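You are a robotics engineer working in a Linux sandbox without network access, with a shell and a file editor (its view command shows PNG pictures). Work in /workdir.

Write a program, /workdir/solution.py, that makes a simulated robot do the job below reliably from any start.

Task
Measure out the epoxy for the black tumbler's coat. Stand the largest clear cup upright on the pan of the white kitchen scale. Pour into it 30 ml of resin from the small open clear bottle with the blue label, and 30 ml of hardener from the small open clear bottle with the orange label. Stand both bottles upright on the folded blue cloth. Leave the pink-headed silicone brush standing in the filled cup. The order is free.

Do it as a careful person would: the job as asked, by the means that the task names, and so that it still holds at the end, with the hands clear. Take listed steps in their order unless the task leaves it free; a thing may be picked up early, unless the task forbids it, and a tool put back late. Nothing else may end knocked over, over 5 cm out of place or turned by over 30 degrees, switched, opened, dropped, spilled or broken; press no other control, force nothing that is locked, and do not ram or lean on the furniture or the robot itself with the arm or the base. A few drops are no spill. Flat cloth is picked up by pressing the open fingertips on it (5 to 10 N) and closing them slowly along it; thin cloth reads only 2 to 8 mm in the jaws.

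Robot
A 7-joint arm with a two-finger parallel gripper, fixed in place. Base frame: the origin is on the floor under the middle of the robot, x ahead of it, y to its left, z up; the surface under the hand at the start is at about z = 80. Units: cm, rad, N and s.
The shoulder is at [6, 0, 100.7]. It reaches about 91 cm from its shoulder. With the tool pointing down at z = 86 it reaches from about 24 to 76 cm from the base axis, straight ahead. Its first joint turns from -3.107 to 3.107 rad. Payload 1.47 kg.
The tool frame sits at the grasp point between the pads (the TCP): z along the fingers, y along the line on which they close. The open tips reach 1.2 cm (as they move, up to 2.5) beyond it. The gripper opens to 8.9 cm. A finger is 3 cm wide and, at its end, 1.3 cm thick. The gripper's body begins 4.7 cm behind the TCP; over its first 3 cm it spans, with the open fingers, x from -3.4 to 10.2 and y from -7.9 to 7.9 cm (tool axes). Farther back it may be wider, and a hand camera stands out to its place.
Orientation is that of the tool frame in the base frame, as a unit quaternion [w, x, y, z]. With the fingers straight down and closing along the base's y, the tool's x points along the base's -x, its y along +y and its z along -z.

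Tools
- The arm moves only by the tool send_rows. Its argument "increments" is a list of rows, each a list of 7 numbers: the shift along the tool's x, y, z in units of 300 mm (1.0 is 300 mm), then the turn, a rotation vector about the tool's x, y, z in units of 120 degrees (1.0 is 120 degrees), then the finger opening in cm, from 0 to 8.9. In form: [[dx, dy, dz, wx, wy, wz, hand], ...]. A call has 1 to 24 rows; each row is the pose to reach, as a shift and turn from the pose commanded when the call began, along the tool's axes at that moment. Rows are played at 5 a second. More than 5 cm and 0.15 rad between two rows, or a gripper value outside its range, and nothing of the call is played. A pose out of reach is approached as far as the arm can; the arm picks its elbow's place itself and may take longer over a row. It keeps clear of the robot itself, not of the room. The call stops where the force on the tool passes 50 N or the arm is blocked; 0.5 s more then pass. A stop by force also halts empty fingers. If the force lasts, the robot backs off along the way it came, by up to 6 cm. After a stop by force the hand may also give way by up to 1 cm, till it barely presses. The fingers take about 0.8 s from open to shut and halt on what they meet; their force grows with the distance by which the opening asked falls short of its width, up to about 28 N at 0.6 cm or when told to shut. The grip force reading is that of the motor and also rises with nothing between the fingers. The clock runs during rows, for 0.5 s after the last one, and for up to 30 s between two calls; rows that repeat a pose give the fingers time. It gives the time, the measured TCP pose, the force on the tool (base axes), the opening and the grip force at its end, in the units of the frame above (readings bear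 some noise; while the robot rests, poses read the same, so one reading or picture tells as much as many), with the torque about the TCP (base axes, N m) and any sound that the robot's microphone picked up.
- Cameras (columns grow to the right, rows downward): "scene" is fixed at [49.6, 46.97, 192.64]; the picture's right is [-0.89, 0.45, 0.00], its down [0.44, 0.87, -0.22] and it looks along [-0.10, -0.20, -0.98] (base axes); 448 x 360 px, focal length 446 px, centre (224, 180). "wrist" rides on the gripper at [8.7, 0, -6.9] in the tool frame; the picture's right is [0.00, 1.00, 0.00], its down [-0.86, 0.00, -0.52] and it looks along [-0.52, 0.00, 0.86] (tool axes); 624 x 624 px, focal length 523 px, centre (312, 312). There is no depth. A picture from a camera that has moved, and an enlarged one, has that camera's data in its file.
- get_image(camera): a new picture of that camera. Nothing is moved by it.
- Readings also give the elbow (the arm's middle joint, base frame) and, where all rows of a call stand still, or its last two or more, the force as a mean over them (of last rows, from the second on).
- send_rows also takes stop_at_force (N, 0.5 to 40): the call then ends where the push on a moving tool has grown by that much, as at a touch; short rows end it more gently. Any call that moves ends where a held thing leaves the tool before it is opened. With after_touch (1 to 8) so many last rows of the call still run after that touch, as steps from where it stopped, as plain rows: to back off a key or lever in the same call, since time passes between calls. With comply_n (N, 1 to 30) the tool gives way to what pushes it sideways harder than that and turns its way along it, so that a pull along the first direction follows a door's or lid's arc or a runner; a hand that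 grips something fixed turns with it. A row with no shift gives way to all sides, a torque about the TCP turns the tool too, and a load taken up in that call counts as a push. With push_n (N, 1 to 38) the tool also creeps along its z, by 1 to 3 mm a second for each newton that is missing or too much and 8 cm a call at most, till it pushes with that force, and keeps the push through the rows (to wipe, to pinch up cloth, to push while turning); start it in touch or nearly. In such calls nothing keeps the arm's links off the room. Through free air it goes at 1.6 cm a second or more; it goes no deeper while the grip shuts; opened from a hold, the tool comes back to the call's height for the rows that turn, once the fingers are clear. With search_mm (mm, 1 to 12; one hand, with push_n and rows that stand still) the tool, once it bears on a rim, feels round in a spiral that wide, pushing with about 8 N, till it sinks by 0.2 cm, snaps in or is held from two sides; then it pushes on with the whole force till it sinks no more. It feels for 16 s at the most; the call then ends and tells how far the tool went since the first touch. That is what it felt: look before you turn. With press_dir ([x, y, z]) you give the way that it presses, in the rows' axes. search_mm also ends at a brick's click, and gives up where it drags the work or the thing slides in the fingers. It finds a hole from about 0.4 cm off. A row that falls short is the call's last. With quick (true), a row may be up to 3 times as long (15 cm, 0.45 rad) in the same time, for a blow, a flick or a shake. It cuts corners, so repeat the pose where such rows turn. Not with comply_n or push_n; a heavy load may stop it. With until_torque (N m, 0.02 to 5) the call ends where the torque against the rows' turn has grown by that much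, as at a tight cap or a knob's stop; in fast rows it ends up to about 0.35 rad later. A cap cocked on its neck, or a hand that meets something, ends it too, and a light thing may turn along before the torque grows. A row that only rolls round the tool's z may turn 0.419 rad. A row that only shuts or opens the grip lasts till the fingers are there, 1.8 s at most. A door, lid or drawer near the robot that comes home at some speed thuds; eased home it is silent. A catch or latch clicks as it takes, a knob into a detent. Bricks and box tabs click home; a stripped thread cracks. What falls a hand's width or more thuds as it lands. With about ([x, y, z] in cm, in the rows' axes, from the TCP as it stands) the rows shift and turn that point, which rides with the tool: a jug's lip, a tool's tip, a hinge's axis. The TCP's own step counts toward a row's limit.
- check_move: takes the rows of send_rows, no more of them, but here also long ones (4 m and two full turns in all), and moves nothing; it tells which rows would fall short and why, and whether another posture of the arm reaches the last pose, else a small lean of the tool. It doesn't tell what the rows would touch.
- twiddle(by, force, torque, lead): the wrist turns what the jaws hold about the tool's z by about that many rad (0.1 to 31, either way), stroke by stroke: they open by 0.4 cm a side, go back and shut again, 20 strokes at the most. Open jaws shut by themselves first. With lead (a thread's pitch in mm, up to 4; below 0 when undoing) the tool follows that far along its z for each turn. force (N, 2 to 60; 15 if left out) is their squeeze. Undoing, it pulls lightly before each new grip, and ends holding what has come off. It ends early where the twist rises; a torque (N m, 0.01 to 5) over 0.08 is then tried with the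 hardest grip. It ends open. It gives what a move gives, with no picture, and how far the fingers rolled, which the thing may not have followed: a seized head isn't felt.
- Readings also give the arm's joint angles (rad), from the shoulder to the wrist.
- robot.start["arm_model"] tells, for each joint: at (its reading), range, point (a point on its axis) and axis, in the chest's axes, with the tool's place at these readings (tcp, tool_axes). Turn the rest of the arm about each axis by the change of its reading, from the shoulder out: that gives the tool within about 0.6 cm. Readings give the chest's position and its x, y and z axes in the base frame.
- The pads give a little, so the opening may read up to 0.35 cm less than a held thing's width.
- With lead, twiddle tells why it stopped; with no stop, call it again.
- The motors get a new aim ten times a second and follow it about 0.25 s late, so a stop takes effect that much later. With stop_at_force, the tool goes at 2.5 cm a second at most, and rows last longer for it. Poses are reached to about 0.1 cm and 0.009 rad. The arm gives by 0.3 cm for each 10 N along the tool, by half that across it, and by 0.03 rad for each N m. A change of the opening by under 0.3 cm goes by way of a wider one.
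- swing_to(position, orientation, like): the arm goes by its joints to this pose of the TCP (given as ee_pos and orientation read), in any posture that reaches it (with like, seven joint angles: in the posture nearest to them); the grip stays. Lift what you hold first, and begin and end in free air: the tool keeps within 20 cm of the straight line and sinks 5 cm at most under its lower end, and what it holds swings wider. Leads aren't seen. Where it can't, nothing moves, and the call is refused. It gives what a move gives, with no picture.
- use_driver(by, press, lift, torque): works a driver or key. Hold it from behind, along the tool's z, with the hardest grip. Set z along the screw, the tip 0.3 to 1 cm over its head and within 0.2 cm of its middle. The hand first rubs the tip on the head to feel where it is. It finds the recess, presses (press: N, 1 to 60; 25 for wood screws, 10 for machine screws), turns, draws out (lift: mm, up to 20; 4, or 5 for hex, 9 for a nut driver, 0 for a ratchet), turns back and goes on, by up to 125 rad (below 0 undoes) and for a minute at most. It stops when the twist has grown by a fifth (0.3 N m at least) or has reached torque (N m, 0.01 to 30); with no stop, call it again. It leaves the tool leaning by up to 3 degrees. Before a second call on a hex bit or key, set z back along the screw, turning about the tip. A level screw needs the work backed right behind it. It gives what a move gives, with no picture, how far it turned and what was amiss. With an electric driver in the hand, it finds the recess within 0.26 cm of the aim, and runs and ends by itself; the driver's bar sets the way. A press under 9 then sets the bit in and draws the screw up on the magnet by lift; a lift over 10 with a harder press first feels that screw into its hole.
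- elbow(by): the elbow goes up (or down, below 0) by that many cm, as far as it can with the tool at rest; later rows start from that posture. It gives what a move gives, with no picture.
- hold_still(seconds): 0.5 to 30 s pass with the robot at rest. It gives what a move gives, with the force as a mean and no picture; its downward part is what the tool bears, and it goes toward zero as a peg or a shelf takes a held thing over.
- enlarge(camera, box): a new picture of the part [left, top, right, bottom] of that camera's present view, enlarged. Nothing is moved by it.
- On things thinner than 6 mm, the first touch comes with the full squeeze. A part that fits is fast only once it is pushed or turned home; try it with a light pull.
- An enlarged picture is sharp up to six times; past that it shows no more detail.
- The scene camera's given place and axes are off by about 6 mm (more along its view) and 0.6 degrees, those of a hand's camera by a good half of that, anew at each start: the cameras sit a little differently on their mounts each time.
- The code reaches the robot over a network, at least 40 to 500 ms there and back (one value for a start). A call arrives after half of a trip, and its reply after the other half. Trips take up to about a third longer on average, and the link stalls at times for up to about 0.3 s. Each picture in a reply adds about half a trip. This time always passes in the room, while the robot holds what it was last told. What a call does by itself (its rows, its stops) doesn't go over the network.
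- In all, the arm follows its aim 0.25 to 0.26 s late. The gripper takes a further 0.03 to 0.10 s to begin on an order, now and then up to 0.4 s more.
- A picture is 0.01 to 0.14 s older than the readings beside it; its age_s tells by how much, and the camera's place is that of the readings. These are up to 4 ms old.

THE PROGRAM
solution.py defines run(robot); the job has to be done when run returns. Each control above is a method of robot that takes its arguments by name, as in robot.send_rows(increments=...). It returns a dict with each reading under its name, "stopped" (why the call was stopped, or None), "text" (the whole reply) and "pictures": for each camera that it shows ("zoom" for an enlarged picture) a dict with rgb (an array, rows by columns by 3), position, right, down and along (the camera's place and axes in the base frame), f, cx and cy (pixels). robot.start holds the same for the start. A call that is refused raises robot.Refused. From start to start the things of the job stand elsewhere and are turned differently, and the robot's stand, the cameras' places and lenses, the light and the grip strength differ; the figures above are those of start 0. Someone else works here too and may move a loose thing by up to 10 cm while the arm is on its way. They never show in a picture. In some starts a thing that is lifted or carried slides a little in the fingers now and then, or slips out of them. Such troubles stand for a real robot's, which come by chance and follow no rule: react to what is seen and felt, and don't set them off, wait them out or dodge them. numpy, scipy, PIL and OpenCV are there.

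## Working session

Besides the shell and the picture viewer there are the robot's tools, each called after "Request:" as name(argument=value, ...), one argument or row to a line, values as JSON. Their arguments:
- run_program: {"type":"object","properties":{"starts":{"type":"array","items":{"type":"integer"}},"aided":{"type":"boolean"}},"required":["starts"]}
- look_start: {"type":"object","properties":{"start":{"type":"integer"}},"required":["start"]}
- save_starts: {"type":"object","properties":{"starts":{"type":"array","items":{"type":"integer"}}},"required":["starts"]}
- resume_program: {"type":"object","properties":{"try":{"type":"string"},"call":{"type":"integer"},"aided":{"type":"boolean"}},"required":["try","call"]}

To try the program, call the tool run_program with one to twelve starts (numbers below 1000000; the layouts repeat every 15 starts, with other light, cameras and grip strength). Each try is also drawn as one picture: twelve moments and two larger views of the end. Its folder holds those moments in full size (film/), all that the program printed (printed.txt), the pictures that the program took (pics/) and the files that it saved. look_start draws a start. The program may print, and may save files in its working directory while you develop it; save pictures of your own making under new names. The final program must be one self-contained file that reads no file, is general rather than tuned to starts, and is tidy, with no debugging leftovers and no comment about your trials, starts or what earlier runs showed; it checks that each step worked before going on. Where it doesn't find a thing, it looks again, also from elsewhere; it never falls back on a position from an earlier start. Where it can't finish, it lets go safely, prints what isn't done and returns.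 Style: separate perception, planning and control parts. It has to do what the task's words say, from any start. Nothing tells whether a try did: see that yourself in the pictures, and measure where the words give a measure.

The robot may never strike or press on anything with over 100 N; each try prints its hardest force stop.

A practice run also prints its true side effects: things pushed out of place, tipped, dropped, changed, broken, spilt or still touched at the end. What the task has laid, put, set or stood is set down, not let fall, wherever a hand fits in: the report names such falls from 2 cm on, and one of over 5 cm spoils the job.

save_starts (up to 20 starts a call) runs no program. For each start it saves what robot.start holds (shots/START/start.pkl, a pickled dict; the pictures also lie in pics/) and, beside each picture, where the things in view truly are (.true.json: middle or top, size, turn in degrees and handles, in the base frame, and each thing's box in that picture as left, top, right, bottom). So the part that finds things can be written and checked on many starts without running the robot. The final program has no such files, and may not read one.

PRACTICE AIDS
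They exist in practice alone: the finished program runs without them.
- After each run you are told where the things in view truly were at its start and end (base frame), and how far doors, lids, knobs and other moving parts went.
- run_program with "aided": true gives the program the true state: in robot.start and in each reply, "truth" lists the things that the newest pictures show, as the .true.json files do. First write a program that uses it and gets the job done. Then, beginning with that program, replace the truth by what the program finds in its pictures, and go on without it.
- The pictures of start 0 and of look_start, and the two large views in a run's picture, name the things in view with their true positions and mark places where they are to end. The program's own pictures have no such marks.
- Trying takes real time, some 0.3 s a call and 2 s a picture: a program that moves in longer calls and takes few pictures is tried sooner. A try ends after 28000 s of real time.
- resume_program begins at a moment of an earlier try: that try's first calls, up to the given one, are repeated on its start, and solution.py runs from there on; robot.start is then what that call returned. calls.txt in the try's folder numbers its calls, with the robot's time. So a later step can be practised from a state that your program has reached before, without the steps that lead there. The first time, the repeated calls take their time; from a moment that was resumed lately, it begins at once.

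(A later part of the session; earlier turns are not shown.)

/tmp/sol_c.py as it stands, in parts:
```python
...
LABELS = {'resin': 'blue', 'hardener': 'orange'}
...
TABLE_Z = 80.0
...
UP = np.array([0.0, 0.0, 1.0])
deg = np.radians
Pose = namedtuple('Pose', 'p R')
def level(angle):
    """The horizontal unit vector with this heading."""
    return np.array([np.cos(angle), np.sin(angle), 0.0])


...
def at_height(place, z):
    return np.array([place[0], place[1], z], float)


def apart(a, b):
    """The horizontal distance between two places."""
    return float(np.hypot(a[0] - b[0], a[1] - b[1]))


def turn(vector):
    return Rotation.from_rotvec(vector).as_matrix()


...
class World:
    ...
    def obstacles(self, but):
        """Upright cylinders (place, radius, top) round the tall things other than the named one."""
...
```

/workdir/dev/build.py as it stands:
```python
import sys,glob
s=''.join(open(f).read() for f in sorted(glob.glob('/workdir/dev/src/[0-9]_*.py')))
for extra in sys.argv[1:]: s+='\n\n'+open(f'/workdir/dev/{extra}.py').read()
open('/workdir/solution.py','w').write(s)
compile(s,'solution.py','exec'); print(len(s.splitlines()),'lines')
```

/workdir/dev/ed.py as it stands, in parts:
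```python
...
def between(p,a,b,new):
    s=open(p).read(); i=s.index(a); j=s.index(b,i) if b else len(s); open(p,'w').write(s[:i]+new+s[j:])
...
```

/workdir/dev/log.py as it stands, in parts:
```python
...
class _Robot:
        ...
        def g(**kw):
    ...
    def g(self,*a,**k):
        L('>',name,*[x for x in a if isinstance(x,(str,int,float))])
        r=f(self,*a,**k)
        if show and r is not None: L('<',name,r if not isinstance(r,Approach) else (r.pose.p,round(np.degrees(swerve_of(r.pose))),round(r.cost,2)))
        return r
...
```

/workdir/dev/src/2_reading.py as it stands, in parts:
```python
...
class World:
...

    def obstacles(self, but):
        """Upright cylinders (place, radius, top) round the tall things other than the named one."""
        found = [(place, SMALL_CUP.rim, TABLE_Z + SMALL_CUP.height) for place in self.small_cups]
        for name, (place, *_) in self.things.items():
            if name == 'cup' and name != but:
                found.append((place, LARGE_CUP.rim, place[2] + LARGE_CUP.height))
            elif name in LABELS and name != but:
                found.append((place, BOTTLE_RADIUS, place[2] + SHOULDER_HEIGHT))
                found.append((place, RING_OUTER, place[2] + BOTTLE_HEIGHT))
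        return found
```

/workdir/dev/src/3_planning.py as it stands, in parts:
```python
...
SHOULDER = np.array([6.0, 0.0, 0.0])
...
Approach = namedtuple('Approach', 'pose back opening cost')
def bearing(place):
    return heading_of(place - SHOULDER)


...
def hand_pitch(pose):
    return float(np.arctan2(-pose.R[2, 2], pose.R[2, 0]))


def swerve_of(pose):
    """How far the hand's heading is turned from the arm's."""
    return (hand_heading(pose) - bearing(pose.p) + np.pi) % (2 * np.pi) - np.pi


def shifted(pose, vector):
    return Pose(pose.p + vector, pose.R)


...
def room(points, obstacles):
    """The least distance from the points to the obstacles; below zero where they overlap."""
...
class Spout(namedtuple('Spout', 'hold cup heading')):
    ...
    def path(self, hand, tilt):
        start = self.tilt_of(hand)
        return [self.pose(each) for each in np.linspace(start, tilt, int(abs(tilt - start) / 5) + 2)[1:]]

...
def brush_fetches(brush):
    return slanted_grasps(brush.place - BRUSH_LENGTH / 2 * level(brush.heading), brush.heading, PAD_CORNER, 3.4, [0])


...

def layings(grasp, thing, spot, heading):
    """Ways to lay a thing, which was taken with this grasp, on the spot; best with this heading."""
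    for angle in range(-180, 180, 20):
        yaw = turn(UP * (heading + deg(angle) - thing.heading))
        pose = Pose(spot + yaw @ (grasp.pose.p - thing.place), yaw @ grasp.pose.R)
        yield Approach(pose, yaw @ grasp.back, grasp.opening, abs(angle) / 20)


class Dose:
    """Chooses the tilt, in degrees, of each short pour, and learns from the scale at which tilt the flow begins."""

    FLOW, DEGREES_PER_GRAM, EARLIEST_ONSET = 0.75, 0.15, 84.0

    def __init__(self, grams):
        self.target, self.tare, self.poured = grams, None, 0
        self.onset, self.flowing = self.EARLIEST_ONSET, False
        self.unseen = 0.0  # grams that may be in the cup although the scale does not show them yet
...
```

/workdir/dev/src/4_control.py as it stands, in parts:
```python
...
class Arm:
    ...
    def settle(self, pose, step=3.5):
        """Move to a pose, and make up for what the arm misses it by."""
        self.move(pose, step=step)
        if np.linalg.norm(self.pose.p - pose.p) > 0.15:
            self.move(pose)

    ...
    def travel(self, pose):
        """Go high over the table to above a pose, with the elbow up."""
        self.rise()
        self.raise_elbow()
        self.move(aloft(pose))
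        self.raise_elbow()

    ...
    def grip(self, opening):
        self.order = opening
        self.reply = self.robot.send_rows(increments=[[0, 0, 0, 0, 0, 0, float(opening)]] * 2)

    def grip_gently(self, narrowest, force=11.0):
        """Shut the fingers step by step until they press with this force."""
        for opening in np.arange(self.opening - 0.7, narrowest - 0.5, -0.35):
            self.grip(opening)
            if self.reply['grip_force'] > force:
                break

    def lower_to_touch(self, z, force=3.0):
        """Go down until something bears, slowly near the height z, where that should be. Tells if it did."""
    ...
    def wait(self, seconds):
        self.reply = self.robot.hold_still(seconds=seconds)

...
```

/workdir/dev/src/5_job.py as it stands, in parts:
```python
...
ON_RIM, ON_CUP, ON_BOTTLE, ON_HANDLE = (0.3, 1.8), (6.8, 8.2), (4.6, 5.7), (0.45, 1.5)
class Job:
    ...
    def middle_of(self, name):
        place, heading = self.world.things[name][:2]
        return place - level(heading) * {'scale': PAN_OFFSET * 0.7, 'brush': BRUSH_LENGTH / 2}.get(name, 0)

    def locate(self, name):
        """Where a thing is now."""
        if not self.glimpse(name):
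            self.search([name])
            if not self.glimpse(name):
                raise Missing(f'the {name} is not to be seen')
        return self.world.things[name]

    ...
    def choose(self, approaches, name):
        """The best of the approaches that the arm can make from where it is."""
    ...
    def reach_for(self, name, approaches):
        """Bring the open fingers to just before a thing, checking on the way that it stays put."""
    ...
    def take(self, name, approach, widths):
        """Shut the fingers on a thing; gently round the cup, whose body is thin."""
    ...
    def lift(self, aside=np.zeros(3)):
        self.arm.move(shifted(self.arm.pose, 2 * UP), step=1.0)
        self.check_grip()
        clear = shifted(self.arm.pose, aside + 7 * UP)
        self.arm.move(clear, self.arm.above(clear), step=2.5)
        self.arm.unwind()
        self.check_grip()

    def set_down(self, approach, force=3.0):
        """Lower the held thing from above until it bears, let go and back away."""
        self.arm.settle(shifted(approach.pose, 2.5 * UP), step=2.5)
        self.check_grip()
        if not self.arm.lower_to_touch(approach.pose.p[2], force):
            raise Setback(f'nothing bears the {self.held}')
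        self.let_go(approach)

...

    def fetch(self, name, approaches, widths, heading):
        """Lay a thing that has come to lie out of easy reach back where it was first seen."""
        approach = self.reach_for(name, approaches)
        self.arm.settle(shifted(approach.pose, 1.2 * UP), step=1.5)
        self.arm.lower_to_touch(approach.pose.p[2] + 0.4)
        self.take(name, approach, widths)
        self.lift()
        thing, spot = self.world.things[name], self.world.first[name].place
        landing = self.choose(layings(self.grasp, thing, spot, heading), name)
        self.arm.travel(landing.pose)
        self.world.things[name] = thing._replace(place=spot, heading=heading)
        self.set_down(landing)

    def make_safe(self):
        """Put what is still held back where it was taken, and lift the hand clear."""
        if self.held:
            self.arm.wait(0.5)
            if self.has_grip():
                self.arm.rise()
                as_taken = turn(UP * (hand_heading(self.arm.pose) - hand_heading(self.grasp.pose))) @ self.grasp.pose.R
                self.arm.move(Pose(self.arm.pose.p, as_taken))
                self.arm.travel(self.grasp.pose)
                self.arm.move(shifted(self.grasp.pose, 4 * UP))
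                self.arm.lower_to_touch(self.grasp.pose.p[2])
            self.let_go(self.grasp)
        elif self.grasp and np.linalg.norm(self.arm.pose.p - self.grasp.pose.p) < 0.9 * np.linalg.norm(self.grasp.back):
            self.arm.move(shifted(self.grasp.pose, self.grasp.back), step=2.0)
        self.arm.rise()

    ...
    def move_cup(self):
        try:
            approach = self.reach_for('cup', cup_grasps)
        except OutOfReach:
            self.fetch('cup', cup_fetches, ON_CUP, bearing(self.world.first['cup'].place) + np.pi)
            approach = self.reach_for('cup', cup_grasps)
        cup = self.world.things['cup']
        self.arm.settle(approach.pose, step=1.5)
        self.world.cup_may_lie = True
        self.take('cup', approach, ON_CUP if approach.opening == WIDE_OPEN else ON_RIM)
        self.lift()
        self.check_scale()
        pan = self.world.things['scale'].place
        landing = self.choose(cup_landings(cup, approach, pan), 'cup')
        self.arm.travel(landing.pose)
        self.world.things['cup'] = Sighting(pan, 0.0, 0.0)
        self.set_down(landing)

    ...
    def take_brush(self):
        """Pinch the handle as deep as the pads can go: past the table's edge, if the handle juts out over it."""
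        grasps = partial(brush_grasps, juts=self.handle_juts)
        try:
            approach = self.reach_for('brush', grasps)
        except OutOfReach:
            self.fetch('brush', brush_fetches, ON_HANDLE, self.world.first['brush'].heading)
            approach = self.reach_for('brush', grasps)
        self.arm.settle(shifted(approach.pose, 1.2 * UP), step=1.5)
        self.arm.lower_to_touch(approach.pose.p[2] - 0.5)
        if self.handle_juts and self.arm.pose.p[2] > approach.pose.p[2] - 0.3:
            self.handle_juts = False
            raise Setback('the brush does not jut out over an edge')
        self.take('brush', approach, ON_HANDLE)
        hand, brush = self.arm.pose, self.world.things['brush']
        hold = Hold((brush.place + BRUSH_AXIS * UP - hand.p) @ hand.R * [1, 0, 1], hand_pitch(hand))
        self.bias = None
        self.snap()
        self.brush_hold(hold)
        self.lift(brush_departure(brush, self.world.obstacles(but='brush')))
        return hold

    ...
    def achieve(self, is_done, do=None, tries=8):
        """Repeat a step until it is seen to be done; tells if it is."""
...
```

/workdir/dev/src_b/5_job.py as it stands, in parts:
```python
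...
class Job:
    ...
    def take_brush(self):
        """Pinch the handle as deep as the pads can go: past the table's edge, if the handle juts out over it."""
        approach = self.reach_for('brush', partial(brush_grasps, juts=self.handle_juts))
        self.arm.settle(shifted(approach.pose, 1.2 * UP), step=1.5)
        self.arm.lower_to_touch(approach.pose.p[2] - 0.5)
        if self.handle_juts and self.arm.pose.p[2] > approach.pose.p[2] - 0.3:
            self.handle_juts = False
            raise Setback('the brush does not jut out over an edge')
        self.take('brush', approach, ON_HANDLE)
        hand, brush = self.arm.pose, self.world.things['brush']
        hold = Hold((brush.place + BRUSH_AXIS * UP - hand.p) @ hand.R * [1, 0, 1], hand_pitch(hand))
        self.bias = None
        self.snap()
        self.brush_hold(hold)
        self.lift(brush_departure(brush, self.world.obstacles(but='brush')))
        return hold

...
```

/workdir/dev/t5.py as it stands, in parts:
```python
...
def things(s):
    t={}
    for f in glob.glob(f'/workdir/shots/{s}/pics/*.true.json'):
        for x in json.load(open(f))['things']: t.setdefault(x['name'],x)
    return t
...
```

```bash
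cd /workdir; python3 - <<'E'
import sys; sys.path.insert(0,'dev'); from ed import *
between(PL,'def layings(','class Dose:','''def layings(grasp, middle, heading, spot):
    """Ways to lay a thing on the spot, across the arm, where the hand gets at it from either end."""
    for side, angle in product((1, -1), (90, 70, 110, 50, 130)):
        yaw = turn(UP * (bearing(spot) + side * deg(angle) - heading))
        pose = Pose(spot + yaw @ (grasp.pose.p - middle), yaw @ grasp.pose.R)
        yield Approach(pose, yaw @ grasp.back, grasp.opening,
                       abs(angle - 90) / 20 + abs(swerve_of(pose) - swerve_of(grasp.pose)))


''')
between(J,'    def fetch(','    def make_safe(','''    def fetch(self, name, approaches, widths):
        """Lay a thing that has come to lie out of easy reach where the cup first stood."""
        approach = self.reach_for(name, approaches)
        self.arm.settle(shifted(approach.pose, 1.2 * UP), step=1.5)
        self.arm.lower_to_touch(approach.pose.p[2] + 0.4)
        self.take(name, approach, widths)
        self.lift()
        thing, spot = self.world.things[name], self.world.first['cup'].place
        landing = self.choose(layings(self.grasp, self.middle_of(name), thing.heading, spot), name)
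        self.arm.travel(landing.pose)
        self.world.things[name] = thing._replace(place=spot)
        self.set_down(landing)

''')
sub(J,"self.fetch('cup', cup_fetches, ON_CUP, bearing(self.world.first['cup'].place) + np.pi)","self.fetch('cup', cup_fetches, ON_CUP)")
sub(J,'''        grasps = partial(brush_grasps, juts=self.handle_juts)
        try:
            approach = self.reach_for('brush', grasps)
        except OutOfReach:
            self.fetch('brush', brush_fetches, ON_HANDLE, self.world.first['brush'].heading)
            approach = self.reach_for('brush', grasps)
''','''        try:
            approach = self.reach_for('brush', partial(brush_grasps, juts=self.handle_juts))
        except OutOfReach:
            self.handle_juts = False
            self.fetch('brush', brush_fetches, ON_HANDLE)
            approach = self.reach_for('brush', partial(brush_grasps, juts=False))
''')
sub(C,'''            self.grip(opening)
            if self.reply''','''            self.grip(opening)
            self.wait(0.5)
            if self.reply''')
E
cat > dev/exp12.py <<'E'
def put(job,name,approaches,widths,spots,headings):
    a,w=job.arm,job.world
    ap=job.reach_for(name,approaches); a.settle(shifted(ap.pose,1.2*UP),step=1.5); a.lower_to_touch(ap.pose.p[2]+0.4)
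    job.take(name,ap,widths); job.lift(); th=w.things[name]; g=job.grasp; m=job.middle_of(name)
    def ways():
        for i,(spot,h) in enumerate(zip(spots,headings)):
            yaw=turn(UP*(h-th.heading)); yield Approach(Pose(spot+yaw@(g.pose.p-m),yaw@g.pose.R),yaw@g.back,g.opening,i)
    l=job.choose(ways(),name); a.travel(l.pose); w.things[name]=th._replace(place=at_height(l.pose.p,80)); job.set_down(l)
def _run(robot):
    job=Job(robot); a=job.arm; w=job.world
    steps=list(job.steps())
    print(steps[0][0],job.achieve(*steps[0][1:]))
    rng=np.random.default_rng(int(abs(robot.start['ee_pos'][0]*1000+robot.start['ee_pos'][1]*77)))
    b0=job.locate('brush'); h0=b0.heading
    def far(name,lo,hi,gap):
        for _ in range(3000):
            p=b0.place+rng.uniform(0,13)*level(h0)+rng.uniform(-8,16)*level(h0-np.pi/2)
            if lo<apart(p,SHOULDER)<hi and room(p[None],w.obstacles(but=name))>gap and (name=='brush' or apart(p,b0.place)>9): return p
        return p
    print(steps[1][0],job.achieve(*steps[1][1:]))
    try:
        job.make_safe()
        spots=[far('brush',hi-3,hi,12) for hi in (77,76,75,74,73,72,71,70,69,68,67,66)]
        put(job,'brush',lambda b:list(brush_fetches(b))[3:],ON_HANDLE,spots,[bearing(s)+np.pi+rng.uniform(-1.2,1.2) for s in spots])
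        c=job.locate('brush'); m=job.middle_of('brush'); print('brush laid at',m,'r=%.0f'%apart(m,SHOULDER),'head %.0f from radial'%((np.degrees(c.heading-bearing(m))+180)%360-180))
    except Setback as e: print('brush setup',e)
    print(steps[4][0],job.achieve(*steps[4][1:]))
_f=Job.fetch
def _fetch(self,name,*a):
    _f(self,name,*a); print('  fetched',name,'pitch %.0f'%np.degrees(hand_pitch(self.grasp.pose)),'swerve %.0f'%np.degrees(swerve_of(self.grasp.pose)))
Job.fetch=_fetch
E
python3 dev/build.py log exp12
```

```text
1697 lines
```

Request:
run_program(
  starts=[16,7,6,11,9,4],
  aided=true,
)

```text
start 16: the program ran to its end; ended at 205 s after 138 calls; force stops 0; side effects: none; picture: runs/052_start16/film.png
truly, at the start (base frame, cm): large mixing cup middle [70.4, 16.4, 84.5], turned -97.0 degrees; kitchen scale pan top [46.5, 32.4, 81.8], turned -45.0 degrees; fast resin bottle middle [28.5, 35.9, 86.9], turned -128.0 degrees; folded cleaning cloth middle [18.0, 56.1, 81.0], turned -158.0 degrees; fast hardener bottle middle [56.5, 12.3, 86.9], turned -133.0 degrees; silicone brush middle [64.1, -0.8, 80.5], turned -45.0 degrees; big cup top [70.4, 16.4, 80.4], turned -97.0 degrees
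truly, at the end (base frame, cm): large mixing cup middle [46.4, 32.6, 86.3], turned -71.0 degrees; kitchen scale pan top [46.5, 32.4, 81.8], turned -45.0 degrees; fast resin bottle middle [28.5, 35.9, 86.9], turned -128.0 degrees; folded cleaning cloth middle [18.0, 56.1, 81.0], turned -158.0 degrees; fast hardener bottle middle [56.5, 12.3, 86.9], turned -133.0 degrees; silicone brush middle [47.1, 30.7, 89.0], turned 34.0 degrees; big cup top [46.4, 32.6, 82.2], turned -71.0 degrees; kitchen scale middle [45.2, 31.1, 80.9], turned -45.0 degrees; kitchen scale tare button middle [43.1, 21.2, 81.9], slid to -0.0 (shut 0.0, open 0.2); mixing cup middle [42.0, 59.1, 83.3], turned -48.0 degrees; turner switch middle [59.8, 60.4, 94.1], turned to -12.0 degrees (shut -12.0, open 12.0); drive socket middle [63.4, 56.8, 89.6], turned to 0.0 degrees (shut 0.0, open 360.0); cup turner middle [68.3, 51.9, 86.9], turned -45.0 degrees; turner arm middle [74.6, 45.6, 89.6], turned 135.0 degrees; mixing cup middle [36.7, 65.8, 83.3], turned -63.0 degrees
truly, parts that move: turner switch turns from -12 (shut) to 12 (open) degrees: -12 at the start, -12 to -12 on the way, -12 at the end; drive socket turns from 0 (shut) to 360 (open) degrees: 0 at the start, 0 to 0 on the way, 0 at the end; kitchen scale tare button slides from 0 (shut) to 2 (open) mm: -0 at the start, -0 to -0 on the way, -0 at the end
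find the things True
stand the cup on the scale True
brush setup the brush is not where it was
Setback: the brush does not jut out over an edge
stand the brush in the cup True

start 7: the program ran to its end; ended at 286 s after 192 calls; force stops 0; side effects: none; picture: runs/052_start7/film.png
truly, at the start (base frame, cm): large mixing cup middle [60.1, 21.8, 84.5], turned 99.0 degrees; kitchen scale pan top [43.0, 35.9, 81.8], turned -45.0 degrees; fast resin bottle middle [21.8, 42.8, 86.9], turned -21.0 degrees; folded cleaning cloth middle [16.3, 58.7, 81.0], turned -45.0 degrees; fast hardener bottle middle [70.7, 10.9, 86.9], turned -28.0 degrees; silicone brush middle [60.6, 2.7, 80.5], turned -45.0 degrees; big cup top [60.1, 21.8, 80.4], turned 99.0 degrees
truly, at the end (base frame, cm): large mixing cup middle [43.0, 36.1, 86.3], turned 122.0 degrees; fast resin bottle middle [21.8, 42.8, 86.9], turned -21.0 degrees; folded cleaning cloth middle [16.3, 58.7, 81.0], turned -45.0 degrees; fast hardener bottle middle [70.7, 10.9, 86.9], turned -28.0 degrees; silicone brush middle [43.6, 34.3, 88.9], turned 16.0 degrees; big cup top [43.0, 36.1, 82.2], turned 122.0 degrees; kitchen scale tare button middle [39.5, 24.7, 81.9], slid to -0.0 (shut 0.0, open 0.2); kitchen scale middle [41.7, 34.6, 80.9], turned -45.0 degrees; mixing cup middle [38.5, 62.6, 83.3], turned -49.0 degrees; turner switch middle [56.3, 63.9, 94.1], turned to -12.0 degrees (shut -12.0, open 12.0); drive socket middle [59.9, 60.3, 89.6], turned to 0.0 degrees (shut 0.0, open 360.0); cup turner middle [64.8, 55.4, 86.9], turned -45.0 degrees; turner arm middle [71.1, 49.1, 89.6], turned 135.0 degrees; mixing cup middle [33.2, 69.3, 83.3], turned -63.0 degrees
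truly, parts that move: turner switch turns from -12 (shut) to 12 (open) degrees: -12 at the start, -12 to -12 on the way, -12 at the end; kitchen scale tare button slides from 0 (shut) to 2 (open) mm: -0 at the start, -0 to -0 on the way, -0 at the end; drive socket turns from 0 (shut) to 360 (open) degrees: 0 at the start, 0 to 0 on the way, 0 at the end
find the things True
stand the cup on the scale True
brush laid at [78.14 -2.16 80.  ] r=72 head 180 from radial
Setback: the brush is not where it was
  fetched brush pitch 72 swerve -0
stand the brush in the cup True

start 6: the program ran to its end; ended at 218 s after 152 calls; force stops 0; side effects: none; picture: runs/052_start6/film.png
truly, at the start (base frame, cm): large mixing cup middle [60.3, 16.1, 84.5], turned -69.0 degrees; kitchen scale pan top [43.0, 28.9, 81.8], turned -45.0 degrees; fast resin bottle middle [22.0, 35.5, 86.9], turned 171.0 degrees; folded cleaning cloth middle [11.2, 50.0, 81.0], turned -42.0 degrees; fast hardener bottle middle [72.1, 7.2, 86.9], turned -75.0 degrees; silicone brush middle [60.6, -4.4, 80.5], turned -45.0 degrees; big cup top [60.3, 16.1, 80.4], turned -69.0 degrees; kitchen scale tare button middle [39.5, 17.6, 81.9], slid to -0.0 (shut 0.0, open 0.2)
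truly, at the end (base frame, cm): large mixing cup middle [43.1, 29.7, 86.3], turned -36.0 degrees; kitchen scale pan top [43.0, 28.9, 81.8], turned -45.0 degrees; fast resin bottle middle [22.0, 35.5, 86.9], turned 171.0 degrees; folded cleaning cloth middle [11.2, 50.0, 81.0], turned -42.0 degrees; fast hardener bottle middle [72.1, 7.2, 86.9], turned -75.0 degrees; silicone brush middle [43.7, 27.8, 88.9], turned 20.0 degrees; big cup top [43.1, 29.7, 82.2], turned -36.0 degrees; kitchen scale middle [41.7, 27.6, 80.9], turned -45.0 degrees; kitchen scale tare button middle [39.5, 17.6, 81.9], slid to -0.0 (shut 0.0, open 0.2); mixing cup middle [38.5, 55.5, 83.3], turned -48.0 degrees; turner switch middle [56.2, 56.8, 94.1], turned to -12.0 degrees (shut -12.0, open 12.0); drive socket middle [59.9, 53.3, 89.6], turned to 0.0 degrees (shut 0.0, open 360.0); cup turner middle [64.7, 48.3, 86.9], turned -45.0 degrees; turner arm middle [71.0, 42.1, 89.6], turned 135.0 degrees; mixing cup middle [33.2, 62.2, 83.3], turned -63.0 degrees
truly, parts that move: kitchen scale tare button slides from 0 (shut) to 2 (open) mm: -0 at the start, -0 to -0 on the way, -0 at the end; turner switch turns from -12 (shut) to 12 (open) degrees: -12 at the start, -12 to -12 on the way, -12 at the end; drive socket turns from 0 (shut) to 360 (open) degrees: 0 at the start, 0 to 0 on the way, 0 at the end
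find the things True
stand the cup on the scale True
brush setup the brush is not where it was
Setback: the brush does not jut out over an edge
stand the brush in the cup True

start 11: the program ran to its end; ended at 577 s after 424 calls; force stops 0; side effects: none; picture: runs/052_start11/film.png
truly, at the start (base frame, cm): large mixing cup middle [62.8, 33.5, 84.5], turned -160.0 degrees; kitchen scale pan top [46.5, 39.5, 81.8], turned -45.0 degrees; fast resin bottle middle [23.7, 43.8, 86.9], turned 38.0 degrees; folded cleaning cloth middle [20.9, 63.1, 81.0], turned -147.0 degrees; fast hardener bottle middle [58.4, 19.5, 86.9], turned -36.0 degrees; silicone brush middle [64.1, 6.2, 80.5], turned -45.0 degrees; big cup top [62.8, 33.5, 80.4], turned -160.0 degrees; kitchen scale tare button middle [43.1, 28.2, 81.9], slid to -0.0 (shut 0.0, open 0.2)
truly, at the end (base frame, cm): large mixing cup middle [46.6, 39.8, 86.3], turned -145.0 degrees; kitchen scale pan top [46.5, 39.5, 81.8], turned -45.0 degrees; fast resin bottle middle [23.7, 43.8, 86.9], turned 38.0 degrees; folded cleaning cloth middle [20.9, 63.1, 81.0], turned -147.0 degrees; fast hardener bottle middle [58.4, 19.5, 86.9], turned -36.0 degrees; silicone brush middle [62.8, 33.1, 80.5], turned 172.0 degrees; big cup top [46.6, 39.8, 82.2], turned -145.0 degrees; kitchen scale tare button middle [43.1, 28.2, 81.9], slid to -0.0 (shut 0.0, open 0.2); kitchen scale middle [45.2, 38.2, 80.9], turned -45.0 degrees; mixing cup middle [42.0, 66.1, 83.3], turned -48.0 degrees
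truly, parts that move: kitchen scale tare button slides from 0 (shut) to 2 (open) mm: -0 at the start, -0 to -0 on the way, -0 at the end; turner switch turns from -12 (shut) to 12 (open) degrees: -12 at the start, -12 to -12 on the way, -12 at the end; drive socket turns from 0 (shut) to 360 (open) degrees: 0 at the start, 0 to 0 on the way, 0 at the end
find the things True
stand the cup on the scale True
brush laid at [76.03 10.31 80.  ] r=71 head -138 from radial
  fetched brush pitch 72 swerve 41
Setback: the arm finds no way with the brush
Setback: the brush is not where it was
  fetched brush pitch 72 swerve 50
Setback: the arm finds no way with the brush
  fetched brush pitch 72 swerve 50
Setback: the arm finds no way with the brush
  fetched brush pitch 72 swerve 90
Setback: the arm finds no way with the brush
  fetched brush pitch 72 swerve 51
Setback: the arm finds no way with the brush
  fetched brush pitch 72 swerve 50
Setback: the arm finds no way with the brush
  fetched brush pitch 72 swerve 90
Setback: the arm finds no way with the brush
stand the brush in the cup False

start 9: the program ran to its end; ended at 152 s after 106 calls; force stops 0; side effects: none; picture: runs/052_start9/film.png
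truly, at the start (base frame, cm): large mixing cup middle [72.0, 24.6, 84.5], turned 41.0 degrees; kitchen scale pan top [50.0, 35.9, 81.8], turned -45.0 degrees; fast resin bottle middle [37.6, 43.7, 86.9], turned -15.0 degrees; folded cleaning cloth middle [18.1, 56.4, 81.0], turned 48.0 degrees; fast hardener bottle middle [62.2, 27.5, 86.9], turned 57.0 degrees; silicone brush middle [67.7, 2.7, 80.5], turned -45.0 degrees; big cup top [72.0, 24.6, 80.4], turned 41.0 degrees; kitchen scale tare button middle [46.6, 24.7, 81.9], slid to -0.0 (shut 0.0, open 0.2); kitchen scale middle [48.8, 34.7, 80.9], turned -45.0 degrees
truly, at the end (base frame, cm): large mixing cup middle [50.2, 36.0, 86.3], turned 41.0 degrees; kitchen scale pan top [50.0, 35.9, 81.8], turned -45.0 degrees; fast resin bottle middle [37.6, 43.7, 86.9], turned -15.0 degrees; folded cleaning cloth middle [18.1, 56.4, 81.0], turned 48.0 degrees; fast hardener bottle middle [62.2, 27.5, 86.9], turned 57.0 degrees; silicone brush middle [50.8, 33.9, 89.1], turned 12.0 degrees; big cup top [50.2, 36.0, 82.2], turned 41.0 degrees; kitchen scale middle [48.8, 34.7, 80.9], turned -45.0 degrees; kitchen scale tare button middle [46.6, 24.7, 81.9], slid to -0.0 (shut 0.0, open 0.2); mixing cup middle [45.6, 62.6, 83.3], turned -48.0 degrees; turner switch middle [63.3, 63.9, 94.1], turned to -12.0 degrees (shut -12.0, open 12.0); drive socket middle [66.9, 60.4, 89.6], turned to 0.0 degrees (shut 0.0, open 360.0); cup turner middle [71.8, 55.4, 86.9], turned -45.0 degrees; turner arm middle [78.1, 49.2, 89.6], turned 135.0 degrees; mixing cup middle [40.3, 69.3, 83.3], turned -63.0 degrees
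truly, parts that move: kitchen scale tare button slides from 0 (shut) to 2 (open) mm: -0 at the start, -0 to -0 on the way, -0 at the end; turner switch turns from -12 (shut) to 12 (open) degrees: -12 at the start, -12 to -12 on the way, -12 at the end; drive socket turns from 0 (shut) to 360 (open) degrees: 0 at the start, 0 to 0 on the way, 0 at the end
find the things True
stand the cup on the scale True
brush setup the arm finds no way with the brush
stand the brush in the cup True

start 4: the program ran to its end; ended at 656 s after 487 calls; force stops 0; side effects: none; picture: runs/052_start4/film.png
truly, at the start (base frame, cm): large mixing cup middle [80.3, 16.7, 84.5], turned 25.0 degrees; kitchen scale pan top [46.5, 39.5, 81.8], turned -45.0 degrees; fast resin bottle middle [30.5, 47.9, 86.9], turned 94.0 degrees; folded cleaning cloth middle [18.1, 61.5, 81.0], turned 142.0 degrees; fast hardener bottle middle [58.6, 25.8, 86.9], turned -71.0 degrees; silicone brush middle [64.1, 6.2, 80.5], turned -45.0 degrees; big cup top [80.3, 16.7, 80.4], turned 25.0 degrees; kitchen scale tare button middle [43.1, 28.2, 81.9], slid to -0.0 (shut 0.0, open 0.2); kitchen scale middle [45.2, 38.2, 80.9], turned -45.0 degrees
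truly, at the end (base frame, cm): large mixing cup middle [47.0, 39.4, 86.3], turned 54.0 degrees; kitchen scale pan top [46.5, 39.5, 81.8], turned -45.0 degrees; fast resin bottle middle [30.5, 47.9, 86.9], turned 94.0 degrees; folded cleaning cloth middle [18.1, 61.5, 81.0], turned 142.0 degrees; fast hardener bottle middle [58.6, 25.8, 86.9], turned -71.0 degrees; silicone brush middle [76.5, 21.4, 80.5], turned 94.0 degrees; big cup top [47.0, 39.4, 82.2], turned 54.0 degrees; kitchen scale tare button middle [43.1, 28.2, 81.9], slid to -0.0 (shut 0.0, open 0.2); kitchen scale middle [45.2, 38.2, 80.9], turned -45.0 degrees; mixing cup middle [42.0, 66.1, 83.3], turned -48.0 degrees
truly, parts that move: kitchen scale tare button slides from 0 (shut) to 2 (open) mm: -0 at the start, -0 to -0 on the way, -0 at the end; turner switch turns from -12 (shut) to 12 (open) degrees: -12 at the start, -12 to -12 on the way, -12 at the end; drive socket turns from 0 (shut) to 360 (open) degrees: 0 at the start, 0 to 0 on the way, 0 at the end
find the things True
stand the cup on the scale True
brush laid at [76.17 21.1  80.  ] r=73 head 163 from radial
Setback: the brush is not where it was
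Setback: the arm finds no way with the brush
Setback: the arm finds no way with the brush
Setback: the arm finds no way with the brush
Setback: the arm finds no way with the brush
Setback: the arm finds no way with the brush
Setback: the arm finds no way with the brush
Setback: the arm finds no way with the brush
stand the brush in the cup False
```

```bash
cd /workdir; python3 - <<'E'
import sys; sys.path.insert(0,'dev'); from ed import *
between(PL,'def layings(','class Dose:','''def layings(grasp, middle, heading, spots, best):
    """Ways to lay a thing on one of the spots: within easy reach, and best turned by this angle from the arm."""
    for spot, angle in product(spots, deg(np.arange(-180, 180, 20))):
        yaw = turn(UP * (bearing(spot) + angle - heading))
        pose = Pose(spot + yaw @ (grasp.pose.p - middle), yaw @ grasp.pose.R)
        cost = 3 * abs(abs(angle) - best) + max(0.0, apart(spot, SHOULDER) - 55) / 3 + apart(spot, middle) / 8
        yield Approach(pose, yaw @ grasp.back, grasp.opening, cost)


''')
between(J,'    def fetch(','    def make_safe(','''    def fetch(self, name, approaches, widths, best):
        """Lay a thing that has come to lie out of easy reach on a spot that is known to be free."""
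        approach = self.reach_for(name, approaches)
        self.arm.settle(shifted(approach.pose, 1.2 * UP), step=1.5)
        self.arm.lower_to_touch(approach.pose.p[2] + 0.4)
        self.take(name, approach, widths)
        self.lift()
        thing, spots = self.world.things[name], self.world.free_spots(but=name)
        landing = self.choose(layings(self.grasp, self.middle_of(name), thing.heading, spots, best), name)
        self.arm.travel(landing.pose)
        self.world.things[name] = thing._replace(place=at_height(landing.pose.p, TABLE_Z))
        self.set_down(landing)

''')
sub(J,"self.fetch('cup', cup_fetches, ON_CUP)","self.fetch('cup', cup_fetches, ON_CUP, deg(120))")
sub(J,"self.fetch('brush', brush_fetches, ON_HANDLE)","self.fetch('brush', brush_fetches, ON_HANDLE, 0.0)")
sub(R,'''    def obstacles(self, but):''','''    def free_spots(self, but):
        """The places on the table where the cup and the bottles first stood, if no thing but this one is near them."""
        others = [thing.place for name, thing in self.things.items() if name != but]
        return [thing.place for name, thing in self.first.items()
                if name in ('cup', *LABELS) and all(apart(thing.place, other) > 9 for other in others)]

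    def obstacles(self, but):''')
E
python3 - <<'E'
s=open('/workdir/dev/exp12.py').read()
old=s[s.index("    try:\n        job.make_safe()"):s.index("    print(steps[4][0]")]
new='''    for n,st in zip(LABELS,steps[2:4]):
        job.doses[n].poured=31; job.achieve(*st[1:])
    for k in range(3):
      try:
        job.make_safe()
        spots=[far('brush',hi-3,hi,12) for hi in (77,76,75,74,73,72,71,70,69,68,67,66)]
        if k<2: put(job,'brush',lambda b:list(brush_fetches(b))[3:],ON_HANDLE,spots,[bearing(s)+np.pi+rng.uniform(-1.4,1.4) for s in spots])
        else: put(job,'brush',lambda b:list(brush_fetches(b))[2:3],ON_HANDLE,spots,[bearing(s)+rng.choice([-1,1])*rng.uniform(1.2,1.9) for s in spots])
        c=job.locate('brush'); m=job.middle_of('brush'); print('brush laid at',m,'r=%.0f'%apart(m,SHOULDER),'head %.0f from radial'%((np.degrees(c.heading-bearing(m))+180)%360-180)); break
      except Setback as e: print('brush setup',e)
'''
open('/workdir/dev/exp12.py','w').write(s.replace(old,new))
E
python3 dev/build.py log exp12
```

```text
1707 lines
```

Request:
run_program(
  starts=[0,4,11,6,9,16],
  aided=true,
)

```text
start 0: the program ran to its end; ended at 395 s after 245 calls; force stops 0; side effects: none; picture: runs/053_start0/film.png
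truly, at the start (base frame, cm): large mixing cup middle [67.7, 19.2, 84.5], turned -126.0 degrees; kitchen scale pan top [50.1, 35.9, 81.8], turned -45.0 degrees; fast resin bottle middle [27.9, 40.7, 86.9], turned -146.0 degrees; folded cleaning cloth middle [21.0, 57.5, 81.0], turned -122.0 degrees; fast hardener bottle middle [64.3, 29.3, 86.9], turned -47.0 degrees; silicone brush middle [67.7, 2.7, 80.5], turned -45.0 degrees; big cup top [67.7, 19.2, 80.4], turned -126.0 degrees; kitchen scale tare button middle [46.6, 24.7, 81.9], slid to -0.0 (shut 0.0, open 0.2); kitchen scale middle [48.8, 34.6, 80.9], turned -45.0 degrees
truly, at the end (base frame, cm): large mixing cup middle [50.0, 35.9, 86.3], turned -105.0 degrees; kitchen scale pan top [50.1, 35.9, 81.8], turned -45.0 degrees; fast resin bottle middle [18.0, 59.8, 88.9], turned -129.0 degrees; folded cleaning cloth middle [21.0, 57.5, 81.0], turned -122.0 degrees; fast hardener bottle middle [21.9, 52.7, 88.9], turned -1.0 degrees; silicone brush middle [48.2, 37.0, 88.9], turned -129.0 degrees; big cup top [50.0, 35.9, 82.2], turned -105.0 degrees; kitchen scale middle [48.8, 34.6, 80.9], turned -45.0 degrees; kitchen scale tare button middle [46.6, 24.7, 81.9], slid to -0.0 (shut 0.0, open 0.2); mixing cup middle [45.6, 62.6, 83.3], turned -49.0 degrees; cup turner middle [71.8, 55.4, 86.9], turned -45.0 degrees; turner arm middle [78.1, 49.1, 89.6], turned 135.0 degrees; mixing cup middle [40.3, 69.3, 83.3], turned -63.0 degrees
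truly, parts that move: kitchen scale tare button slides from 0 (shut) to 2 (open) mm: -0 at the start, -0 to -0 on the way, -0 at the end; drive socket turns from 0 (shut) to 360 (open) degrees: 0 at the start, 0 to 0 on the way, 0 at the end; turner switch turns from -12 (shut) to 12 (open) degrees: -12 at the start, -12 to -12 on the way, -12 at the end
find the things True
stand the cup on the scale True
brush setup the arm finds no way with the brush
brush setup the arm finds no way with the brush
brush laid at [75.74  6.82 80.  ] r=70 head -76 from radial
Setback: the brush does not jut out over an edge
stand the brush in the cup True

start 4: the program ran to its end; ended at 588 s after 333 calls; force stops 0; side effects: none; picture: runs/053_start4/film.png
truly, at the start (base frame, cm): large mixing cup middle [80.3, 16.7, 84.5], turned 25.0 degrees; kitchen scale pan top [46.5, 39.5, 81.8], turned -45.0 degrees; fast resin bottle middle [30.5, 47.9, 86.9], turned 94.0 degrees; folded cleaning cloth middle [18.1, 61.5, 81.0], turned 142.0 degrees; fast hardener bottle middle [58.6, 25.8, 86.9], turned -71.0 degrees; silicone brush middle [64.1, 6.2, 80.5], turned -45.0 degrees; big cup top [80.3, 16.7, 80.4], turned 25.0 degrees; kitchen scale tare button middle [43.1, 28.2, 81.9], slid to -0.0 (shut 0.0, open 0.2); kitchen scale middle [45.2, 38.2, 80.9], turned -45.0 degrees
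truly, at the end (base frame, cm): large mixing cup middle [47.4, 39.6, 86.3], turned 50.0 degrees; kitchen scale pan top [46.5, 39.5, 81.8], turned -45.0 degrees; fast resin bottle middle [13.3, 60.6, 88.9], turned 113.0 degrees; folded cleaning cloth middle [18.1, 61.5, 81.0], turned 142.0 degrees; fast hardener bottle middle [18.6, 56.8, 88.9], turned -9.0 degrees; silicone brush middle [62.3, 34.7, 80.8], turned 99.0 degrees; big cup top [47.4, 39.6, 82.2], turned 50.0 degrees; kitchen scale tare button middle [43.1, 28.2, 81.9], slid to -0.0 (shut 0.0, open 0.2); kitchen scale middle [45.2, 38.2, 80.9], turned -45.0 degrees; mixing cup middle [42.0, 66.1, 83.3], turned -48.0 degrees
truly, parts that move: kitchen scale tare button slides from 0 (shut) to 2 (open) mm: -0 at the start, -0 to -0 on the way, -0 at the end; turner switch turns from -12 (shut) to 12 (open) degrees: -12 at the start, -12 to -12 on the way, -12 at the end; drive socket turns from 0 (shut) to 360 (open) degrees: 0 at the start, 0 to 0 on the way, 0 at the end
find the things True
stand the cup on the scale True
brush laid at [72.76 24.86 80.  ] r=71 head 168 from radial
Setback: the brush is not where it was
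  fetched brush pitch 72 swerve -12
Setback: the brush is not in the fingers
Setback: the brush is not to be seen
Setback: the brush is not to be seen
stand the brush in the cup False

start 11: the program ran to its end; ended at 524 s after 311 calls; force stops 0; side effects: spreader on the floor; picture: runs/053_start11/film.png
truly, at the start (base frame, cm): large mixing cup middle [62.8, 33.5, 84.5], turned -160.0 degrees; kitchen scale pan top [46.5, 39.5, 81.8], turned -45.0 degrees; fast resin bottle middle [23.7, 43.8, 86.9], turned 38.0 degrees; folded cleaning cloth middle [20.9, 63.1, 81.0], turned -147.0 degrees; fast hardener bottle middle [58.4, 19.5, 86.9], turned -36.0 degrees; silicone brush middle [64.1, 6.2, 80.5], turned -45.0 degrees; big cup top [62.8, 33.5, 80.4], turned -160.0 degrees; kitchen scale tare button middle [43.1, 28.2, 81.9], slid to -0.0 (shut 0.0, open 0.2)
truly, at the end (base frame, cm): large mixing cup middle [46.7, 40.8, 86.3], turned -133.0 degrees; kitchen scale pan top [46.5, 39.5, 81.8], turned -45.0 degrees; fast resin bottle middle [16.1, 64.2, 88.9], turned 52.0 degrees; folded cleaning cloth middle [20.9, 63.1, 81.0], turned -147.0 degrees; fast hardener bottle middle [25.8, 62.2, 88.9], turned 27.0 degrees; big cup top [46.7, 40.8, 82.2], turned -133.0 degrees; kitchen scale tare button middle [43.1, 28.2, 81.9], slid to -0.0 (shut 0.0, open 0.2); kitchen scale middle [45.2, 38.2, 80.9], turned -45.0 degrees; mixing cup middle [42.0, 66.1, 83.3], turned -48.0 degrees
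truly, parts that move: kitchen scale tare button slides from 0 (shut) to 2 (open) mm: -0 at the start, -0 to -0 on the way, -0 at the end; turner switch turns from -12 (shut) to 12 (open) degrees: -12 at the start, -12 to -12 on the way, -12 at the end; drive socket turns from 0 (shut) to 360 (open) degrees: 0 at the start, 0 to 0 on the way, 0 at the end
find the things True
stand the cup on the scale True
brush setup the arm finds no way with the brush
brush setup stopped in row 17: the held thing left the tool; the commanded pose is now the measured one
brush setup the arm fell short of its aim
Setback: stopped in row 4: the held thing left the tool; the commanded pose is now the measured one
Setback: the brush is not to be seen
Setback: the brush is not to be seen
stand the brush in the cup False

start 6: the program ran to its end; ended at 356 s after 262 calls; force stops 0; side effects: none; picture: runs/053_start6/film.png
truly, at the start (base frame, cm): large mixing cup middle [60.3, 16.1, 84.5], turned -69.0 degrees; kitchen scale pan top [43.0, 28.9, 81.8], turned -45.0 degrees; fast resin bottle middle [22.0, 35.5, 86.9], turned 171.0 degrees; folded cleaning cloth middle [11.2, 50.0, 81.0], turned -42.0 degrees; fast hardener bottle middle [72.1, 7.2, 86.9], turned -75.0 degrees; silicone brush middle [60.6, -4.4, 80.5], turned -45.0 degrees; big cup top [60.3, 16.1, 80.4], turned -69.0 degrees; kitchen scale tare button middle [39.5, 17.6, 81.9], slid to -0.0 (shut 0.0, open 0.2)
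truly, at the end (base frame, cm): large mixing cup middle [43.1, 29.0, 86.3], turned -47.0 degrees; kitchen scale pan top [43.0, 28.9, 81.8], turned -45.0 degrees; fast resin bottle middle [10.9, 55.1, 88.9], turned -170.0 degrees; folded cleaning cloth middle [11.2, 50.0, 81.0], turned -42.0 degrees; fast hardener bottle middle [13.6, 48.3, 88.9], turned -15.0 degrees; silicone brush middle [41.3, 30.1, 89.0], turned -130.0 degrees; big cup top [43.1, 29.0, 82.2], turned -47.0 degrees; kitchen scale middle [41.7, 27.6, 80.9], turned -45.0 degrees; kitchen scale tare button middle [39.5, 17.6, 81.9], slid to -0.0 (shut 0.0, open 0.2); mixing cup middle [38.5, 55.5, 83.3], turned -48.0 degrees; turner switch middle [56.2, 56.8, 94.1], turned to -12.0 degrees (shut -12.0, open 12.0); drive socket middle [59.9, 53.3, 89.6], turned to 0.0 degrees (shut 0.0, open 360.0); cup turner middle [64.7, 48.3, 86.9], turned -45.0 degrees; turner arm middle [71.0, 42.1, 89.6], turned 135.0 degrees; mixing cup middle [33.2, 62.2, 83.3], turned -63.0 degrees
truly, parts that move: kitchen scale tare button slides from 0 (shut) to 2 (open) mm: -0 at the start, -0 to -0 on the way, -0 at the end; turner switch turns from -12 (shut) to 12 (open) degrees: -12 at the start, -12 to -12 on the way, -12 at the end; drive socket turns from 0 (shut) to 360 (open) degrees: 0 at the start, 0 to 0 on the way, 0 at the end
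find the things True
stand the cup on the scale True
brush laid at [76.21  0.98 80.  ] r=70 head -133 from radial
  fetched brush pitch 72 swerve 46
stand the brush in the cup True

start 9: the program ran to its end; ended at 348 s after 248 calls; force stops 0; side effects: none; picture: runs/053_start9/film.png
truly, at the start (base frame, cm): large mixing cup middle [72.0, 24.6, 84.5], turned 41.0 degrees; kitchen scale pan top [50.0, 35.9, 81.8], turned -45.0 degrees; fast resin bottle middle [37.6, 43.7, 86.9], turned -15.0 degrees; folded cleaning cloth middle [18.1, 56.4, 81.0], turned 48.0 degrees; fast hardener bottle middle [62.2, 27.5, 86.9], turned 57.0 degrees; silicone brush middle [67.7, 2.7, 80.5], turned -45.0 degrees; big cup top [72.0, 24.6, 80.4], turned 41.0 degrees; kitchen scale tare button middle [46.6, 24.7, 81.9], slid to -0.0 (shut 0.0, open 0.2); kitchen scale middle [48.8, 34.7, 80.9], turned -45.0 degrees
truly, at the end (base frame, cm): large mixing cup middle [50.4, 35.8, 86.3], turned 41.0 degrees; kitchen scale pan top [50.0, 35.9, 81.8], turned -45.0 degrees; fast resin bottle middle [13.3, 56.0, 88.9], turned 14.0 degrees; folded cleaning cloth middle [18.1, 56.4, 81.0], turned 48.0 degrees; fast hardener bottle middle [18.1, 51.4, 88.9], turned 117.0 degrees; silicone brush middle [48.4, 36.8, 89.1], turned -126.0 degrees; big cup top [50.4, 35.8, 82.2], turned 41.0 degrees; kitchen scale middle [48.8, 34.7, 80.9], turned -45.0 degrees; kitchen scale tare button middle [46.6, 24.7, 81.9], slid to -0.0 (shut 0.0, open 0.2); mixing cup middle [45.6, 62.6, 83.3], turned -48.0 degrees; turner switch middle [63.3, 63.9, 94.1], turned to -12.0 degrees (shut -12.0, open 12.0); drive socket middle [66.9, 60.4, 89.6], turned to 0.0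 degrees (shut 0.0, open 360.0); cup turner middle [71.8, 55.4, 86.9], turned -45.0 degrees; turner arm middle [78.1, 49.2, 89.6], turned 135.0 degrees; mixing cup middle [40.3, 69.3, 83.3], turned -63.0 degrees
truly, parts that move: kitchen scale tare button slides from 0 (shut) to 2 (open) mm: -0 at the start, -0 to -0 on the way, -0 at the end; turner switch turns from -12 (shut) to 12 (open) degrees: -12 at the start, -12 to -12 on the way, -12 at the end; drive socket turns from 0 (shut) to 360 (open) degrees: 0 at the start, 0 to 0 on the way, 0 at the end
find the things True
stand the cup on the scale True
brush setup the arm finds no way with the brush
brush setup the arm finds no way with the brush
brush laid at [73.72  8.63 80.  ] r=68 head -73 from radial
Setback: the brush does not jut out over an edge
stand the brush in the cup True

start 16: the program ran to its end; ended at 392 s after 275 calls; force stops 0; side effects: none; picture: runs/053_start16/film.png
truly, at the start (base frame, cm): large mixing cup middle [70.4, 16.4, 84.5], turned -97.0 degrees; kitchen scale pan top [46.5, 32.4, 81.8], turned -45.0 degrees; fast resin bottle middle [28.5, 35.9, 86.9], turned -128.0 degrees; folded cleaning cloth middle [18.0, 56.1, 81.0], turned -158.0 degrees; fast hardener bottle middle [56.5, 12.3, 86.9], turned -133.0 degrees; silicone brush middle [64.1, -0.8, 80.5], turned -45.0 degrees; big cup top [70.4, 16.4, 80.4], turned -97.0 degrees
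truly, at the end (base frame, cm): large mixing cup middle [46.6, 32.5, 86.3], turned -70.0 degrees; kitchen scale pan top [46.5, 32.4, 81.8], turned -45.0 degrees; fast resin bottle middle [13.5, 58.2, 88.9], turned -103.0 degrees; folded cleaning cloth middle [18.0, 56.1, 81.0], turned -158.0 degrees; fast hardener bottle middle [22.6, 54.2, 88.9], turned -73.0 degrees; silicone brush middle [47.2, 30.4, 89.1], turned 11.0 degrees; big cup top [46.6, 32.5, 82.2], turned -70.0 degrees; kitchen scale middle [45.2, 31.1, 80.9], turned -45.0 degrees; kitchen scale tare button middle [43.1, 21.2, 81.9], slid to -0.0 (shut 0.0, open 0.2); mixing cup middle [42.0, 59.1, 83.3], turned -48.0 degrees; turner switch middle [59.8, 60.4, 94.1], turned to -12.0 degrees (shut -12.0, open 12.0); drive socket middle [63.4, 56.8, 89.6], turned to 0.0 degrees (shut 0.0, open 360.0); cup turner middle [68.3, 51.9, 86.9], turned -45.0 degrees; turner arm middle [74.6, 45.6, 89.6], turned 135.0 degrees; mixing cup middle [36.7, 65.8, 83.3], turned -63.0 degrees
truly, parts that move: turner switch turns from -12 (shut) to 12 (open) degrees: -12 at the start, -12 to -12 on the way, -12 at the end; drive socket turns from 0 (shut) to 360 (open) degrees: 0 at the start, 0 to 0 on the way, 0 at the end; kitchen scale tare button slides from 0 (shut) to 2 (open) mm: -0 at the start, -0 to -0 on the way, -0 at the end
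find the things True
stand the cup on the scale True
brush laid at [78.36 -0.21 80.  ] r=72 head 162 from radial
Setback: the brush is not where it was
  fetched brush pitch 72 swerve -18
stand the brush in the cup True
```

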